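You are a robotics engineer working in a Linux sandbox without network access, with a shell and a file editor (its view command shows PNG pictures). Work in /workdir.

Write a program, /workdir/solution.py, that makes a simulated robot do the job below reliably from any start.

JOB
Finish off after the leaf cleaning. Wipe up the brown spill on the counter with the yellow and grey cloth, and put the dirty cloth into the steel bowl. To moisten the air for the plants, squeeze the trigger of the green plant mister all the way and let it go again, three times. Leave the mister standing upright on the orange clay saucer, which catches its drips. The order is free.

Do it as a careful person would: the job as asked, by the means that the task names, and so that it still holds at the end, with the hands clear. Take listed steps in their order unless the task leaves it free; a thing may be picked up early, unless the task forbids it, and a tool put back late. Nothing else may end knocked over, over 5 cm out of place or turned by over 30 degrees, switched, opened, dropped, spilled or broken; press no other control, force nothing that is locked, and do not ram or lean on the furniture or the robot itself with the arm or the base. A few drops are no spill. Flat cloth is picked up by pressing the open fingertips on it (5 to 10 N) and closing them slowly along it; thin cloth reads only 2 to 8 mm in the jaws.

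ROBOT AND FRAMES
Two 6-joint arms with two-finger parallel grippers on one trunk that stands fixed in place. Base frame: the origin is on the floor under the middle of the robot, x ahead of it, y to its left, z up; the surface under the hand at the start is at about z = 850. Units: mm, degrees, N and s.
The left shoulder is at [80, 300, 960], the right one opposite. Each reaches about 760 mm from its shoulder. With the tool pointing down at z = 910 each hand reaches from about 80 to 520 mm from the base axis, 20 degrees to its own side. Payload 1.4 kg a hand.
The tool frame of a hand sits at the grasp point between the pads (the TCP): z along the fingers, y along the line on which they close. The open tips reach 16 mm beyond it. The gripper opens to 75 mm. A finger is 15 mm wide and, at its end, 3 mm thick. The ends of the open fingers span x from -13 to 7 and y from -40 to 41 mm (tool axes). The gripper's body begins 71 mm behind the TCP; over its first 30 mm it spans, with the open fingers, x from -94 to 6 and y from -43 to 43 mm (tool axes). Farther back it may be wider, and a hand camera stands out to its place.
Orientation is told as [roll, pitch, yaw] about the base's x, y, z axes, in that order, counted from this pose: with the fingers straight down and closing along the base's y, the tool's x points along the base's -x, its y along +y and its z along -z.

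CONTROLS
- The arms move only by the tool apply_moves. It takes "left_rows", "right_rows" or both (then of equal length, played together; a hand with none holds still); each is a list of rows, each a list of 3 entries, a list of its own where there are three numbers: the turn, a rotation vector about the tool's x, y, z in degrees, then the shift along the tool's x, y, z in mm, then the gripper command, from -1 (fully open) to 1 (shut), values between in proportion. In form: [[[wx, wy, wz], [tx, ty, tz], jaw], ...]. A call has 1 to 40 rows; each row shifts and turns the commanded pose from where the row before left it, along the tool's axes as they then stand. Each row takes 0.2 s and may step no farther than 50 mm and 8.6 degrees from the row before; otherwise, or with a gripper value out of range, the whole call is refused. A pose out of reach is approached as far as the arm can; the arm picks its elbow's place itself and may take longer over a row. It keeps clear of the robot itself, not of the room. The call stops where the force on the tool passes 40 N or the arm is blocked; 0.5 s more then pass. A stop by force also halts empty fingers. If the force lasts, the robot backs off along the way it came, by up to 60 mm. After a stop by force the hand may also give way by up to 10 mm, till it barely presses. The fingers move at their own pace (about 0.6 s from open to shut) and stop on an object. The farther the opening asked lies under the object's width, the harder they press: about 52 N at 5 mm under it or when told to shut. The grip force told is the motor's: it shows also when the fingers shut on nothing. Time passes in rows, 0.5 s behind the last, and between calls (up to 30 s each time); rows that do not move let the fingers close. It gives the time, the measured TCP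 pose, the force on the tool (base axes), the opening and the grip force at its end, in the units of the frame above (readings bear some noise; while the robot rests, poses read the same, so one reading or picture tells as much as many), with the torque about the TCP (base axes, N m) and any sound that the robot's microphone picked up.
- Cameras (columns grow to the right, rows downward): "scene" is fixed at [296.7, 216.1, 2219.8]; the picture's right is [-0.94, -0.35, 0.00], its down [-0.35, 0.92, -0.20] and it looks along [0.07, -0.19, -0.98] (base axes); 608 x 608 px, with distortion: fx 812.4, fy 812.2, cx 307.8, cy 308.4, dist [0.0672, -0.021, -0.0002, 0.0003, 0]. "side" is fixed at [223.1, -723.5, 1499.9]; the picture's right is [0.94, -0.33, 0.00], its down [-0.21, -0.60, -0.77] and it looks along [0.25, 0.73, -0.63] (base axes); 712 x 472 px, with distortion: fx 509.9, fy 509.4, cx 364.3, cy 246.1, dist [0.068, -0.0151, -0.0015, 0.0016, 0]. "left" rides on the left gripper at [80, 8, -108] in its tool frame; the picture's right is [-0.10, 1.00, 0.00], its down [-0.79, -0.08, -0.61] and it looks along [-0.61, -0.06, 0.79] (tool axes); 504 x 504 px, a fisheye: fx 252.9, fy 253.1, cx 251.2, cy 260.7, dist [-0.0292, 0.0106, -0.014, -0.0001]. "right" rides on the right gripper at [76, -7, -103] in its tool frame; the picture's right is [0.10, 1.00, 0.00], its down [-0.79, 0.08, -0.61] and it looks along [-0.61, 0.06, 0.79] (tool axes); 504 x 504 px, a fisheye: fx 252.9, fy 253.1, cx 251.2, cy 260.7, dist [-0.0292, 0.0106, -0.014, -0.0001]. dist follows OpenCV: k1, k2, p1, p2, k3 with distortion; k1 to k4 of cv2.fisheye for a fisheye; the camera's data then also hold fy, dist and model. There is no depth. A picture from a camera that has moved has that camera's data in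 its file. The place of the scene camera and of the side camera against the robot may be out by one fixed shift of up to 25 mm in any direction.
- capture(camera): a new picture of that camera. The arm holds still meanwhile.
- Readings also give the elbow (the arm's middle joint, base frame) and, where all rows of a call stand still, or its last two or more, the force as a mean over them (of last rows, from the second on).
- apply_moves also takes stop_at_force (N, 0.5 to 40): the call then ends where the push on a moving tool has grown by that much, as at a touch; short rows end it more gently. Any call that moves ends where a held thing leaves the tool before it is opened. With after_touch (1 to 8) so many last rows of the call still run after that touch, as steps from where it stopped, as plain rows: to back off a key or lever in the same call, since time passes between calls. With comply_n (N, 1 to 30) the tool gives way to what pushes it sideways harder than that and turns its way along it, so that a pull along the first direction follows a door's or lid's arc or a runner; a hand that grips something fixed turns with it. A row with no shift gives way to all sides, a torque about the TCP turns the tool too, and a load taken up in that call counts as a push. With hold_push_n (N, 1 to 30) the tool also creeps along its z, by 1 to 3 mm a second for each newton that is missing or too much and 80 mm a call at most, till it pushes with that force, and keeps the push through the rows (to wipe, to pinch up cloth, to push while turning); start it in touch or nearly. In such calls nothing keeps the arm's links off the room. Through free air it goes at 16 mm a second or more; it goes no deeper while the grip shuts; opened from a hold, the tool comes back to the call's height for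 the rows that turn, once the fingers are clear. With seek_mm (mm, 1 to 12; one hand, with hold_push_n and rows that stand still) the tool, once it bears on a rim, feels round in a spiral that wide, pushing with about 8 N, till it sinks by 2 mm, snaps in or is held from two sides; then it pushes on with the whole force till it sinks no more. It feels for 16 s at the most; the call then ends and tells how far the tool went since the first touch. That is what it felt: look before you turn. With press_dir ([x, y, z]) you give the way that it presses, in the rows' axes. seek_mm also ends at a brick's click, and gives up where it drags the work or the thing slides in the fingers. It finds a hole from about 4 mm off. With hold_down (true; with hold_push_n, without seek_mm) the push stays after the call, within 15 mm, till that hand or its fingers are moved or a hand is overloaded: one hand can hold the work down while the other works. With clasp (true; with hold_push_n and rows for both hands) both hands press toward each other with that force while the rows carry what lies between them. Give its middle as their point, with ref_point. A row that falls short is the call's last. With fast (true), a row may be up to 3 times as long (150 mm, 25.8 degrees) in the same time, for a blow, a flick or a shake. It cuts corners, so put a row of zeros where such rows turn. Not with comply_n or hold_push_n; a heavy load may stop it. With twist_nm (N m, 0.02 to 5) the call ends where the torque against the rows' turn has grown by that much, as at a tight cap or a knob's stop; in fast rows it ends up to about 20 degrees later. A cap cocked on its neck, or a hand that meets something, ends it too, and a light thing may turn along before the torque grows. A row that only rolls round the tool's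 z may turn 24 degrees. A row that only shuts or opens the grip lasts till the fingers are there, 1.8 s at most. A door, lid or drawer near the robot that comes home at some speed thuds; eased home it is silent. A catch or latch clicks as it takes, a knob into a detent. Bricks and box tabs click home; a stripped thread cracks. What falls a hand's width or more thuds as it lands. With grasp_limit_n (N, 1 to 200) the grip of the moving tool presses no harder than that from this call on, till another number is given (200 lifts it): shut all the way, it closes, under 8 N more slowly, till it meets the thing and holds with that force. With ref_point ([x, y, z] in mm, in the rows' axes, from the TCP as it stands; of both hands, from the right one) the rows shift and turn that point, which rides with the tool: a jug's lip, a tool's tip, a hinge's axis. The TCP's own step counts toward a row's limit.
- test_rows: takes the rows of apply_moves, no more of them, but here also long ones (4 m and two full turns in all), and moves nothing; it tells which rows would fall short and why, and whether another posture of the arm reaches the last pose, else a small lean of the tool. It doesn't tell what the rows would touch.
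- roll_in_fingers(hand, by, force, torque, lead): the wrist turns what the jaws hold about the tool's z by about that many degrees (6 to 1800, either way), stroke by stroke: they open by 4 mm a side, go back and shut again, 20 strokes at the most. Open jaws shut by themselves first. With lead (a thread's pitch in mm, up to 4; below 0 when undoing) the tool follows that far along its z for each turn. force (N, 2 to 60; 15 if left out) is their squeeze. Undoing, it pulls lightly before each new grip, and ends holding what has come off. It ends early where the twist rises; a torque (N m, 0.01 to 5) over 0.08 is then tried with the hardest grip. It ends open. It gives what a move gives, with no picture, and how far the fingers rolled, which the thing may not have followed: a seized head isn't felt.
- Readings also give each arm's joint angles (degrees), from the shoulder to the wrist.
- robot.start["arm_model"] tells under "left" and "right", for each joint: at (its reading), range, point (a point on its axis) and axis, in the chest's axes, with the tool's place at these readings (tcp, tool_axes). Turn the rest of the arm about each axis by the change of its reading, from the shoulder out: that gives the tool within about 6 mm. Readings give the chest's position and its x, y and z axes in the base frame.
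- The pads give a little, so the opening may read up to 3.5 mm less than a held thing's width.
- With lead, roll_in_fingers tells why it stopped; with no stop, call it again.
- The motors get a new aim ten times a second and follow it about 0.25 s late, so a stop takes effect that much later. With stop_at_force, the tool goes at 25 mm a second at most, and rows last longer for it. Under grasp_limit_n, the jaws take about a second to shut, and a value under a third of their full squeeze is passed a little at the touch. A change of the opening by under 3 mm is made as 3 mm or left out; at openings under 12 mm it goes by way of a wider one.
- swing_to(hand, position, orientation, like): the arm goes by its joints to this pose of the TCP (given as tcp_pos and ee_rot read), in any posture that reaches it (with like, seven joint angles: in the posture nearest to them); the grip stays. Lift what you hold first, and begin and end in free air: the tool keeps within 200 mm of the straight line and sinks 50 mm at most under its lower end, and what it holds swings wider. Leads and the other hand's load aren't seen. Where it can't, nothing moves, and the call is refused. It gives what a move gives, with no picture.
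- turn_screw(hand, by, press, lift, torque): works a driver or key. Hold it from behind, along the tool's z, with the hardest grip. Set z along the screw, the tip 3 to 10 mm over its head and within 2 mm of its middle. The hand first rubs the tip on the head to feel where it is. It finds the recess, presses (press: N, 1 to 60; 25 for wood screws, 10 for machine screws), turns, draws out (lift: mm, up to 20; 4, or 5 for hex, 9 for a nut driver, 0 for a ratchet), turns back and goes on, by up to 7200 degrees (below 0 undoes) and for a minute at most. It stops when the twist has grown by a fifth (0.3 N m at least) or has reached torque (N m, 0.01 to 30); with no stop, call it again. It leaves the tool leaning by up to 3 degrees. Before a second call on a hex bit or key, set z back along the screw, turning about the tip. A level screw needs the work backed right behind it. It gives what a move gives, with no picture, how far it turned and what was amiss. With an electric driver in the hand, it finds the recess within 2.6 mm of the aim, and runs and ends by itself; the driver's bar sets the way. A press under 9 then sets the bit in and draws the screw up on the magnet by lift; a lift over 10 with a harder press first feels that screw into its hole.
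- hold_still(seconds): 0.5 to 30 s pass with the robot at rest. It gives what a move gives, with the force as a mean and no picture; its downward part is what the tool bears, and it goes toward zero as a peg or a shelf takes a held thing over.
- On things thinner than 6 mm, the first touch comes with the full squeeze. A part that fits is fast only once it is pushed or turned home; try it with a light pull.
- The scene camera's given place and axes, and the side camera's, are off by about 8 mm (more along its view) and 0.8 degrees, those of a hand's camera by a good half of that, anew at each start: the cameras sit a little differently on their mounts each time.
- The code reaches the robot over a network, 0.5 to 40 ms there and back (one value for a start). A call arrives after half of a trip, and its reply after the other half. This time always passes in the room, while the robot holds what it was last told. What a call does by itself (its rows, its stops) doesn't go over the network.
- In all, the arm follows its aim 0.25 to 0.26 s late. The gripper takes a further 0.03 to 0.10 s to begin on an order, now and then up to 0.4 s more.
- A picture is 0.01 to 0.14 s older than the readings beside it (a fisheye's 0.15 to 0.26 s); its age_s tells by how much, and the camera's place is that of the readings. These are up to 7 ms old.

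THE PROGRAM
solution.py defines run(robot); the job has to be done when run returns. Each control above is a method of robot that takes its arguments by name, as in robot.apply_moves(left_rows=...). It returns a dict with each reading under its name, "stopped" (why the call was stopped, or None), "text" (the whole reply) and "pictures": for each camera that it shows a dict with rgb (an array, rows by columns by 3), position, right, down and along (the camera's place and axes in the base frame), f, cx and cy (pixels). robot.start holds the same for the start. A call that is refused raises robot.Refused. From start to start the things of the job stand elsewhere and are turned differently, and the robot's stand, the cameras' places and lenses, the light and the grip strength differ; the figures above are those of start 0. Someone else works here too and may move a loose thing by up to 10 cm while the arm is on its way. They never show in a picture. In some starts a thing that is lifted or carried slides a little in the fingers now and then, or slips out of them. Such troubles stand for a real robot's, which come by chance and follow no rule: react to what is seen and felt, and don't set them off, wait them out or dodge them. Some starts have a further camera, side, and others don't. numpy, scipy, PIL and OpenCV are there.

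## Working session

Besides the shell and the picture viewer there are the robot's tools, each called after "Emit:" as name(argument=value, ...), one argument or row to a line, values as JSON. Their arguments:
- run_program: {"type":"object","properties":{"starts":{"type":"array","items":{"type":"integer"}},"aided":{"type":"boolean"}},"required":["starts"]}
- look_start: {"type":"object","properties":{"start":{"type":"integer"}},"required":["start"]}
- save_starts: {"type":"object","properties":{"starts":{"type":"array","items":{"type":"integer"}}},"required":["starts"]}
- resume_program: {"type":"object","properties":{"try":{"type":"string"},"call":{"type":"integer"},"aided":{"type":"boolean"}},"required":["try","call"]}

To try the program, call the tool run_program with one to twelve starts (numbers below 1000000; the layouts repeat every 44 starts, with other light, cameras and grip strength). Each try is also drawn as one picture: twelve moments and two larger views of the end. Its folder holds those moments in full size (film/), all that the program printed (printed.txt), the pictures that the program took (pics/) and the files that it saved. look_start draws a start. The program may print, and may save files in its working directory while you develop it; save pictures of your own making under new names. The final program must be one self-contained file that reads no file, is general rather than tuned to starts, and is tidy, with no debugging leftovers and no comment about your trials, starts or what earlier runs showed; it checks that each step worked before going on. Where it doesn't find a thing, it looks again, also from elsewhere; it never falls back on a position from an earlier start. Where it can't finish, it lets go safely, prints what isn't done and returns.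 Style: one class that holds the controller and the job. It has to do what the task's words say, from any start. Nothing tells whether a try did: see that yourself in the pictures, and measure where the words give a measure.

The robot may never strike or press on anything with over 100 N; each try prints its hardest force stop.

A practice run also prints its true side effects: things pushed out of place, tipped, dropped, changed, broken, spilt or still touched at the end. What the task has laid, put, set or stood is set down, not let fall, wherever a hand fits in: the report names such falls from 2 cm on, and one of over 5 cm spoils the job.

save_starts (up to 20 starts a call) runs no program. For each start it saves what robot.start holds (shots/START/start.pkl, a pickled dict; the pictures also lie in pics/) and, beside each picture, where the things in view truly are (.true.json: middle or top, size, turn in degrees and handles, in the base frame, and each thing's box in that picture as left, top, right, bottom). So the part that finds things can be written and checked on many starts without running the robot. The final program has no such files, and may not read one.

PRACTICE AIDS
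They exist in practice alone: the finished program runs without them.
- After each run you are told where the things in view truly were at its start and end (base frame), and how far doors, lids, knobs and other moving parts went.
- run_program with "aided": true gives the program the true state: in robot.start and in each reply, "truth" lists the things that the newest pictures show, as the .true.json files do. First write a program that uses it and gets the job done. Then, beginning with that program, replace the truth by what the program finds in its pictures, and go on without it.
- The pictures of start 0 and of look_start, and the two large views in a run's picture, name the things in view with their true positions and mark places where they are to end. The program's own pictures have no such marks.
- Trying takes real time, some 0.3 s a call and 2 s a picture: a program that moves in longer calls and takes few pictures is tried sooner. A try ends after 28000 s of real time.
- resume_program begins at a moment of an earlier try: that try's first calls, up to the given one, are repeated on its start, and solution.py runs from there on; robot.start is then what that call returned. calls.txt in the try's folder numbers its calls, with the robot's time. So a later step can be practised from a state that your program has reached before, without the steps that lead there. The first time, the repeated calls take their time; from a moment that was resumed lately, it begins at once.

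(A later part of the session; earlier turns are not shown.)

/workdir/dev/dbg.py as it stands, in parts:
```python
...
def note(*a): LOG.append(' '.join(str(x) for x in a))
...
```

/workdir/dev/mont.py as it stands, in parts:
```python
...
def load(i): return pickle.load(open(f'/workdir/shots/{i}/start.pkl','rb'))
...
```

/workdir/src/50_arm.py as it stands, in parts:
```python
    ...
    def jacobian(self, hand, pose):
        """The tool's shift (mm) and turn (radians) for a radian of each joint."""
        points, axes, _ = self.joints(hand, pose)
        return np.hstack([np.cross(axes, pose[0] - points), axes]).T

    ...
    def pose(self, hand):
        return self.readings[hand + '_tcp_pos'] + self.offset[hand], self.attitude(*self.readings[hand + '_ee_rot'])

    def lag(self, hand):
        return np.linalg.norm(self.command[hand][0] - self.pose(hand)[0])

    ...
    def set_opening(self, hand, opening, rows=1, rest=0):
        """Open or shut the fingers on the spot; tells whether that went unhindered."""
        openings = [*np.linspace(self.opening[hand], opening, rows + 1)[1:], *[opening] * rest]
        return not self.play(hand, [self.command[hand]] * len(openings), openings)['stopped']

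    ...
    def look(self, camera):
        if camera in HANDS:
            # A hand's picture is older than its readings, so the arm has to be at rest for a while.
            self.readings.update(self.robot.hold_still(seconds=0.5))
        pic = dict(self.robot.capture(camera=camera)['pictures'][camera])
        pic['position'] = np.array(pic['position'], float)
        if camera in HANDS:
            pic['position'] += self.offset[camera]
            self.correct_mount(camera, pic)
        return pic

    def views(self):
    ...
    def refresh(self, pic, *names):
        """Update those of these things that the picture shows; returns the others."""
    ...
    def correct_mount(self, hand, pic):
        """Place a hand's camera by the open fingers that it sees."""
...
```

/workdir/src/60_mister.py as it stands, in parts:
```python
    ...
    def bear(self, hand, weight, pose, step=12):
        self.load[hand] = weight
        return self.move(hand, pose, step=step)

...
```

```bash
cd /workdir && cat src/70_cloth.py src/80_job.py src/90_run.py dev/dbg.py dev/e.py dev/sm.py
```

```text
    # ---------------------------------------------------------------- the cloth

    def cloth_middle(self):
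        return np.r_[self.cloth.mean(0), COUNTER]

    def choose_pinch(self, hand, middle, tilts=(10, 20, 30, 35), near=None):
        """Merit, tilt and yaw of the best pinch there: closing along the cloth's length, and at a yaw near that one."""
        short = np.linalg.eigh(np.cov(self.cloth.T))[1][:, 0]
        across = np.degrees(np.arctan2(short[1], short[0]))
        choices = []
        for tilt, yaw in itertools.product(tilts, self.bearing(hand, middle) + np.arange(-90, 91, 10)):
            way = [self.tool_pose(middle + height * UP, tilt, yaw) for height in (CLOTH_HOVER, CLOTH_TOUCH)]
            skew = abs((yaw - across + 90) % 180 - 90)
            cost = 0.1 * skew + 0.1 * tilt + (0 if near is None else 0.1 * abs(yaw - near))
            choices.append((self.ease(hand, way) - cost, tilt, yaw))
        return max(choices)

    def plan_pinch(self, hand, **wishes):
        """Merit, tilt, yaw and place of the best pinch, which is as near to the cloth's middle as the arm allows."""
        middle = self.cloth_middle()
        plans = [(*self.choose_pinch(hand, middle, **wishes), middle)]
        if plans[0][0] < 15:
            for reach, angle in itertools.product((25, 50), range(0, 360, 45)):
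                place = middle + self.turn(angle * UP) @ [reach, 0, 0]
                if (np.linalg.norm(self.cloth - place[:2], axis=1) < 20).sum() * PLAN_STEP ** 2 > 1100:
                    merit, tilt, yaw = self.choose_pinch(hand, place, **wishes)
                    plans.append((merit - 0.15 * reach, tilt, yaw, place))
        return max(plans, key=lambda plan: plan[0])

    def pinch_cloth(self, hand, **wishes):
        """Press the open fingertips on the cloth and shut them; returns the pose there, or None."""
        self.opening[hand] = FULL_OPENING
        for _ in range(5):
            merit, tilt, yaw, planned = self.plan_pinch(hand, **wishes)
            if merit < -5:
                return None
            if not self.follow(hand, self.clear_way(hand, self.tool_pose(planned + CLOTH_HOVER * UP, tilt, yaw))):
                continue
            if self.refresh(self.look(hand), 'cloth'):
                return None
            merit, tilt, yaw, place = self.plan_pinch(hand, tilts=(tilt,), near=yaw)
            position, axes = self.tool_pose(place + CLOTH_TOUCH * UP, tilt, yaw)
            note('   cloth by hand', place - planned, len(self.cloth), merit, tilt, yaw)
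            if (np.linalg.norm(place - planned) < 35
                    and self.ease(hand, [self.pose(hand), (position + 25 * UP, axes)]) > min(merit, 20) - 8):
                break
        else:
            return None
        self.settle(hand, (position + 25 * UP, axes), within=4, tries=2, step=20)
        self.bear(hand, -PINCH_FORCE / 2, (position, axes), step=7)
        position[2] = self.pose(hand)[0][2]
        self.bear(hand, -PINCH_FORCE, (position, axes), step=7)
        note('   pressed', self.pose(hand)[0] - position, position, self.readings[hand + '_wrist_force'])
        self.set_opening(hand, 0, rows=12, rest=2)
        note('   pinched', self.readings[hand + '_opening'], self.pose(hand)[0] - position)
        if self.holding_cloth(hand):
            return position, axes
        self.let_go_cloth(hand)
        return None

    def holding_cloth(self, hand):
        return self.readings[hand + '_opening'] > 1.2

    def let_go_cloth(self, hand, rise=CLOTH_HOVER):
        self.trim[hand][:] = 0
        position, axes = self.pose(hand)
        self.bear(hand, 0.0, (position, axes))
        self.set_opening(hand, 50, rows=4, rest=1)
        self.move(hand, (np.r_[position[:2], max(position[2], COUNTER + rise)], axes), step=20)

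    def plan_wipe(self, hand):
        """Tilt, yaw and the far ends of three strokes that take the cloth over the whole spill."""
        points = np.c_[PLAN[self.spill], np.full(self.spill.sum(), COUNTER + CLOTH_TOUCH)]
        middle = (points.min(0) + points.max(0)) / 2
        plans = []
        for tilt, yaw in itertools.product((25, 35), range(-120, -29, 10) if hand == LEFT else range(30, 121, 10)):
            ahead, aside = self.turn(yaw * UP).T[:2]
            far = ((points - middle) @ ahead).max()
            ends, lacking = [], 0
            for lane in (0, -25, 25):
                for short in range(0, 121, 10):
                    end = middle + lane * aside + (far - short) * ahead
                    if self.ease(hand, [self.tool_pose(end, tilt, yaw)]) >= 22:
                        break
                ends.append(end)
                lacking += short / 3
            start = middle - 130 * ahead
            merit = self.ease(hand, [self.tool_pose(start, tilt, yaw)]) - 0.5 * lacking - 0.5 * abs(abs(yaw) - 90)
            plans.append((merit, tilt, yaw, start, ends))
        return max(plans, key=lambda plan: plan[0])

    def drag(self, hand, height, tilt, yaw, *places):
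        """Slide the pinched cloth through these places; tells whether it is still held."""
        self.move(hand, *(self.tool_pose([*place[:2], height], tilt, yaw) for place in places), step=20)
        return self.holding_cloth(hand)

    def spill_left(self, pic):
        """How many square mm of the spill's place look brown, and how many are hidden."""
        brown = self.brownness(pic)
        place = ndimage.binary_dilation(self.spill, iterations=4)
        around = ndimage.binary_dilation(self.spill, iterations=16) & ~place & np.isfinite(brown)
        level = np.median(brown[around]) if around.any() else 0.0
        seen = ndimage.binary_erosion(np.isfinite(brown), iterations=2)
        return ((brown > level + 0.035) & seen & place).sum() * PLAN_STEP ** 2, (self.spill & ~seen).sum() * PLAN_STEP ** 2

    def hand_over_place(self, hand, tilt, yaw):
        """Where this hand can leave the cloth so that the other one reaches it."""
        def merit(place):
            reach = min(self.ease(hand, [self.tool_pose(place + CLOTH_TOUCH * UP, tilt, yaw)]),
                        self.choose_pinch(self.other(hand), place, tilts=(20, 35))[0])
            return reach + 0.1 * min(np.linalg.norm(place - self.bowl), 280) - 0.03 * np.linalg.norm(place - middle)

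        middle = (self.base[LEFT] + self.base[RIGHT]) / 2 * LEVEL + [390, 0, COUNTER]
        return max((middle + [x, y, 0] for x in (-20, 20) for y in range(-90, 121, 30)), key=merit)

    def wipe_strokes(self, hand, pinch):
        """Slide the pinched cloth over the spill, lane by lane; tells whether the spill is gone."""
        height, yaw = pinch[0][2], self.yaw_of(pinch[1])
        self.bear(hand, -WIPE_FORCE, pinch)
        for _ in range(3):
            for lane in range(3):
                self.refresh(self.look('scene'), 'bowl')
                _, tilt, yaw, start, ends = self.plan_wipe(hand)
                if not self.drag(hand, height, tilt, yaw, start, ends[lane], start):
                    return False
            if not self.drag(hand, height, tilt, yaw, start - self.turn(yaw * UP) @ [50, 0, 0]):
                return False
            if self.spill_gone():
                self.drag(hand, height, tilt, yaw, self.hand_over_place(hand, tilt, yaw))
                return True
        return False

    def spill_gone(self):
        brown, hidden = self.spill_left(self.look('scene'))
        return brown < 40 and hidden < 0.25 * self.spill.sum() * PLAN_STEP ** 2

    def wipe(self):
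        if self.spill is None:
            self.survey('spill')
        for _ in range(5):
            self.survey('cloth', 'bowl')
            _, tilt, yaw, _, _ = self.plan_wipe(LEFT)
            pinch = self.pinch_cloth(LEFT, tilts=(tilt,), near=yaw)
            wiped = pinch is not None and self.wipe_strokes(LEFT, pinch)
            if pinch is not None:
                self.let_go_cloth(LEFT)
            self.park(LEFT)
            if wiped:
                return
        raise Unfinished('the spill is not wiped up')

    def bowl_way(self, hand):
        """The best way down into the bowl: its merit and its poses."""
        ways = []
        bearing = self.bearing(hand, self.bowl)
        for tilt, shift, low in itertools.product((0, 8, 16, 24, 32), range(-20, 41, 10), (45, 55, 65, 80)):
            place = self.bowl + self.turn(bearing * UP) @ [shift, 0, 0]
            way = [self.tool_pose(self.bowl + CLOTH_CLEAR * UP, 70, bearing), self.tool_pose(place + 200 * UP, 42, bearing),
                   self.tool_pose(place + 130 * UP, max(tilt, 15), bearing), self.tool_pose(place + low * UP, tilt, bearing)]
            ways.append((self.ease(hand, way[-1:], enough=32) - 0.3 * low - 0.05 * abs(shift), way))
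        ways = sorted(ways, key=lambda way: -way[0])[:12]
        return max(((merit + self.ease(hand, way, enough=25), way) for merit, way in ways), key=lambda way: way[0])

    def cloth_in_bowl(self):
        """Whether the cloth shows through the bowl's mouth and nowhere else."""
        eye = np.array(self.robot.start['pictures']['scene']['position'])
        at_rim = self.cloth + (eye[:2] - self.cloth) * (BOWL_HEIGHT - 10) / (eye[2] - COUNTER - 10)
        return np.mean(np.linalg.norm(at_rim - self.bowl[:2], axis=1) < BOWL_RADIUS) > 0.98

    def carry_cloth(self, hand, pinch):
        """Lift the pinched cloth, lower it into the bowl and let it go there."""
        position, axes = pinch
        self.bear(hand, CLOTH_WEIGHT, (position + 40 * UP, axes))
        if not self.holding_cloth(hand):
            return self.let_go_cloth(hand)
        self.move(hand, self.tool_pose([*position[:2], COUNTER + CLOTH_CLEAR], 75, self.yaw_of(axes)), step=25)
        for _ in range(3):
            self.refresh(self.look('scene'), 'bowl')
            way = self.bowl_way(hand)[1]
            if not self.holding_cloth(hand) or np.linalg.norm(way[0][0] - self.pose(hand)[0]) < 20:
                break
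            self.move(hand, way[0], step=25)
        if not self.holding_cloth(hand):
            return self.set_opening(hand, FULL_OPENING)
        self.move(hand, *way[1:], step=20)
        self.let_go_cloth(hand, rise=0)
        self.move(hand, *way[2:0:-1], step=25)

    def pass_cloth(self):
        """Slide the cloth with the left hand to where the right one reaches it."""
        pinch = self.pinch_cloth(LEFT)
        if pinch is not None:
            tilt, yaw = self.tilt_of(pinch[1]), self.yaw_of(pinch[1])
            self.bear(LEFT, -WIPE_FORCE, pinch)
            self.drag(LEFT, pinch[0][2], tilt, yaw, self.hand_over_place(LEFT, tilt, yaw))
            self.let_go_cloth(LEFT)
        self.park(LEFT)

    def stow_cloth(self):
        for _ in range(6):
            self.survey('cloth', 'bowl')
            if self.cloth_in_bowl():
                return
            if self.plan_pinch(RIGHT)[0] < 3:
                self.pass_cloth()
                continue
            pinch = self.pinch_cloth(RIGHT)
            if pinch is not None:
                self.carry_cloth(RIGHT, pinch)
            self.park(RIGHT)
        raise Unfinished('the cloth is not in the bowl')

    # ------------------------------------------------------------------ the job

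    def free_hands(self):
        """Put down whatever is held, and take the hands away."""
        for hand in HANDS:
            if self.hold is not None and self.gripping(hand):
                self.stand_aside(hand)
                self.let_go_mister(hand)
            self.load[hand] = 0.0
            self.set_opening(hand, FULL_OPENING, rows=4)
            self.park(hand)

    def attempt(self, step):
        """Do one step, beginning anew where it fails; returns what kept it from being done, or None."""
        for _ in range(2):
            try:
                return step()
            except (Unfinished, self.robot.Refused) as trouble:
                reason = str(trouble)
            try:
                self.free_hands()
            except (Unfinished, self.robot.Refused):
                pass
        return reason

    def finish(self):
        self.refresh(self.look('scene'), 'spill', 'cloth')
        steps = [('misting', self.mist), ('mister on the saucer', self.place_mister),
                 ('wiping', self.wipe), ('cloth in the bowl', self.stow_cloth)]
        # The mister's steps come up again at the end, in case they failed or no longer hold.
        troubles = {name: self.attempt(step) for name, step in steps + steps[:2]}
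        for name, trouble in troubles.items():
            if trouble:
                print(f'Not done: {name} ({trouble})')


def run(robot):
    LeafCareFinish(robot).finish()

import pickle
np.set_printoptions(precision=1,suppress=True,linewidth=200)
LOG=[]
def note(*a): LOG.append(' '.join(str(x) for x in a))
class Spy:
    def __init__(s,robot):
        s.r=robot; s.start=robot.start; s.Refused=robot.Refused; s.T={}; s.n=0; s.k=0; s.tr(robot.start); s.log=[]
    def tr(s,r):
        for t in r.get('truth',[]): s.T[t['name']]=t
    def __getattr__(s,k):
        f=getattr(s.r,k)
        def g(**kw):
            r=f(**kw); s.n+=1; s.tr(r); s.log.append((k,kw,r))
            extra=[l[:100] for l in r.get('text','').split('\n') if l.startswith(('heard','stopped')) or 'out of reach' in l]
            if extra or r.get('stopped'): note('   #%d'%s.n,r.get('stopped'),extra)
            return r
        return g
    def mis(s):
        m=s.T['plant mister']; return 'true %s yaw %s tilt %s trig %s'%(m['centre'],m['yaw'],m['tilt'],s.T['trigger of the mister']['now'])
    def save(s):
        pickle.dump([(k,kw,{a:b for a,b in r.items() if a!='pictures'}|{'pictures':{c:{a:b for a,b in p.items() if a!='rgb'} for c,p in r.get('pictures',{}).items()}}) for k,kw,r in s.log],open('log.pkl','wb')); open('notes.txt','w').write('\n'.join(LOG)+'\n')
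def draw(J,name):
    pic,share,strength,(o,A),hidden=J.dbg; G,Lb,W=J.mister_parts(); S=2
    im=cv2.resize(pic['rgb'][:,:,::-1],None,fx=S,fy=S,interpolation=cv2.INTER_CUBIC)
    for parts,oth,O,B,col in ((G+Lb+W,[(p-o)@A for p in hidden],o,A,(0,0,255)),(hidden[:4],[],np.zeros(3),np.eye(3),(255,255,0))):
        pts,_=J.silhouette((pic['position']-O)@B,parts,oth,2.5)
        for u in J.project(pic,pts@B.T+O): cv2.circle(im,tuple(((u+.5)*S*8-4).astype(int)),6,col,-1,cv2.LINE_AA,3)
    cv2.imwrite('fit_%s.png'%name,im[:800,250:750])
def trace(J,S,names):
    def fmt(v):
        if isinstance(v,tuple) and len(v)==2 and getattr(v[1],'shape',0)==(3,3): return '%s/%s'%(v[0],J.turn_vector(v[1]))
        if isinstance(v,(tuple,list)): return '('+' '.join(fmt(x) for x in v[:4])+')'
        if isinstance(v,(float,np.floating)): return '%.1f'%v
        if isinstance(v,dict): return '.'
        if isinstance(v,np.ndarray) and v.size>9: return 'arr'
        return str(v)
    for n in names:
        def wrap(n,f):
            def g(*a,**k):
                r=f(*a,**k)
                if n=='sight_mister':
                    S.k+=1; draw(J,'%02d'%S.k); P,R=J.pose(a[0]); o,A=J.dbg[3]
                    note('#%d'%S.n,'fit',S.k,a[0][0],'%.2f'%J.dbg[1],'foot',o,'rot',J.turn_vector(A@J.turn(-90*UP)),'edge',A.T@(P+R@EDGE_POINT-o),'op',J.readings[a[0]+'_opening'],S.mis() if S.T else '')
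                else: note('#%d'%S.n,n,*[fmt(x) for x in a if isinstance(x,str)],'->',fmt(r))
                return r
            return g
        setattr(J,n,wrap(n,getattr(J,n)))

def run(robot):
    import time
    S=Spy(robot); J=LeafCareFinish(S); t=time.process_time()
    trace(J,S,'sight_mister approach_mister enclose_mister squeeze lift_mister carry_way let_go_mister on_saucer staging_place pinch_cloth plan_wipe spill_left bowl_way hand_over_place cloth_in_bowl attempt'.split())
    try: J.finish()
    finally:
        S.save()
        print('calls',S.n,'t',J.readings['time_s'],'cpu %.0f'%(time.process_time()-t),'clicks',sum('click' in r.get('text','') for _,_,r in S.log),'stops',[(i+1,r['stopped'][:30]) for i,(_,_,r) in enumerate(S.log) if r.get('stopped')][:4],'reach',[i+1 for i,(_,_,r) in enumerate(S.log) if 'out of reach' in r.get('text','')][:6],'heard',[(i+1,l[7:30]) for i,(_,_,r) in enumerate(S.log) for l in r.get('text','').split('\n') if l.startswith('heard') and 'click' not in l])
import pickle,sys,glob,re,os,numpy as np
# sm.py RUN : events of each start (things nudged, mister tilts, stops)
for d in sorted(glob.glob('/workdir/runs/%s*'%sys.argv[1])):
    if not os.path.exists(d+'/log.pkl'): print(d,'no log'); continue
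    L=pickle.load(open(d+'/log.pkl','rb')); N=open(d+'/notes.txt').read().split('\n')
    marks=[(int(l.split()[0][1:]),l.split()[1]) for l in N if re.match(r'#\d+ (?!fit)',l)]
    nxt=lambda i:next((n for k,n in marks if k>=i),'')
    print(os.path.basename(d),'calls',len(L),'approaches',sum(n=='approach_mister' for _,n in marks),'lifts',sum(n=='lift_mister' for _,n in marks),'pinches',sum(n=='pinch_cloth' for _,n in marks))
    last={}
    for i,(k,kw,r) in enumerate(L,1):
        if r.get('stopped'): print('   #%d'%i,nxt(i),r['stopped'][:150])
        for l in r.get('text','').split('\n'):
            if (l.startswith('heard') and 'click' not in l) or 'out of reach' in l: print('   #%d'%i,nxt(i),l[:120])
        for t in r.get('truth',[]):
            n=t['name']
            if n in('steel mixing bowl','plant saucer'):
                c=np.r_[t['centre'],t['yaw']]
                if n in last and (np.linalg.norm((c-last[n])[:3])>2.5 or abs((c[3]-last[n][3]+180)%360-180)>2.5): print('   #%d'%i,nxt(i),n[-6:],last[n],'->',c,t['tilt'])
                last[n]=c
            if n=='plant mister' and t['tilt']>15 and last.get(n)!=t['tilt']: print('   #%d'%i,nxt(i),'mister tilt',t['tilt'],t['centre']); last[n]=t['tilt']
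```

```bash
cd /workdir && python - <<'E'
import re
def sub(f,a,b):
    s=open(f).read(); assert s.count(a)==1,(f,a,s.count(a)); open(f,'w').write(s.replace(a,b))
sub('src/50_arm.py','''        pic = dict(self.robot.capture(camera=camera)['pictures'][camera])
        pic['position'] = np.array(pic['position'], float)
        if camera in HANDS:
            pic['position'] += self.offset[camera]
            self.correct_mount(camera, pic)
        return pic
''','''        return self.take_in(camera, self.robot.capture(camera=camera))

    def take_in(self, camera, reply):
        """A camera's picture from a reply, placed in the frame that things are kept in."""
        pic = dict(reply['pictures'][camera])
        pic['position'] = np.array(pic['position'], float)
        if camera in HANDS:
            pic['position'] += self.offset[camera]
            self.correct_mount(camera, pic)
        return pic
''')
sub('src/80_job.py','''        self.refresh(self.look('scene'), 'spill', 'cloth')
''','''        for hand in HANDS:
            self.take_in(hand, self.robot.start)
        self.refresh(self.look('scene'), 'spill', 'cloth')
''')
sub('src/70_cloth.py','''        self.bear(hand, -PINCH_FORCE / 2, (position, axes), step=7)
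        position[2] = self.pose(hand)[0][2]
        self.bear(hand, -PINCH_FORCE, (position, axes), step=7)
        note('   pressed', self.pose(hand)[0] - position, position, self.readings[hand + '_wrist_force'])
        self.set_opening(hand, 0, rows=12, rest=2)
        note(''','''        self.press(hand, PINCH_FORCE / 2, (position, axes))
        position[2] = self.pose(hand)[0][2]
        for _ in range(3):
            self.press(hand, PINCH_FORCE, (position, axes))
            note('   pressed', self.pose(hand)[0] - position, position, self.load[hand], self.lag(hand))
            if self.set_opening(hand, 0, rows=12, rest=2):
                break
            self.opening[hand] = self.readings[hand + '_opening']
        note(''')
sub('src/70_cloth.py','''    def pinch_cloth(self''','''    def press(self, hand, force, pose):
        """Press down at a pose with this force, or with as much of it as the arm can without seeming blocked."""
        shifts = self.jacobian(hand, pose)[:3]
        give = np.linalg.norm(shifts @ (SOFTNESS * shifts[2]))
        self.bear(hand, -min(force, 0.85 * LONGEST_LAG / give), pose, step=7)

    def pinch_cloth(self''')
s=open('src/70_cloth.py').read()
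s=s.replace("self.bear(hand, -WIPE_FORCE, pinch)","self.press(hand, WIPE_FORCE, pinch)").replace("self.bear(LEFT, -WIPE_FORCE, pinch)","self.press(LEFT, WIPE_FORCE, pinch)")
open('src/70_cloth.py','w').write(s)
E
sh dev/b.sh; cp -r src dev/src_ctx6a; ls runs | tail -12; grep -h pressed runs/019*/notes.txt
```

```text
018_start41
018_start42
019_start0
019_start18
019_start23
019_start27
019_start36
019_start37
019_start41
019_start9
020_start9
021_start9
   pressed [-2.7  0.4 -0.8] [469.5 248.7 869.1] [-2.4, 0.0, 8.1]
   pressed [-4.3 -5.2 -2.6] [380.3 141.3 859.1] [1.6, 1.2, 11.3]
   pressed [-0.3  1.6 -0.4] [479.6 105.9 872. ] [-5.9, 1.6, 7.7]
   pressed [-0.5 -2.3 -0.1] [451.5  38.5 875.6] [3.2, 3.3, 8.7]
   pressed [-1.8  1.7 -1.3] [484.9 157.4 867.2] [3.3, 0.7, 8.9]
   pressed [-3.3 -3.1 -1.4] [452.2  62.  866.9] [1.0, 1.6, 8.7]
   pressed [-3.   0.5 -0.2] [438.  139.6 878.5] [-5.9, 2.8, 7.8]
   pressed [-1.7 -0.7 -0.3] [440.9  49.2 876.7] [1.5, 0.4, 7.3]
   pressed [-2.9  1.8 -2.3] [516.  265.2 863.2] [-2.7, 0.2, 7.7]
   pressed [-2.7 -3.3 -1.5] [440.1 158.4 869.7] [-4.9, -6.0, 6.8]
   pressed [-4.3  2.3 -0.5] [433.5 156.1 871.1] [-2.2, 1.6, 9.5]
   pressed [-3.7 -3.4 -1.1] [442.7  73.1 868.4] [5.0, 1.9, 9.4]
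   pressed [-2.2  1.4 -0.6] [489.3 195.5 871.3] [0.0, 1.3, 8.6]
   pressed [ 1.7  0.9 -0.1] [405.2  89.8 879.8] [-6.2, -6.1, 4.4]
   pressed [-1.2  2.3 -2. ] [497.9 212.2 862. ] [2.9, 1.5, 9.2]
   pressed [-4.6 -3.7 -1.8] [444.7 147.8 867.7] [2.2, 2.4, 11.2]
```

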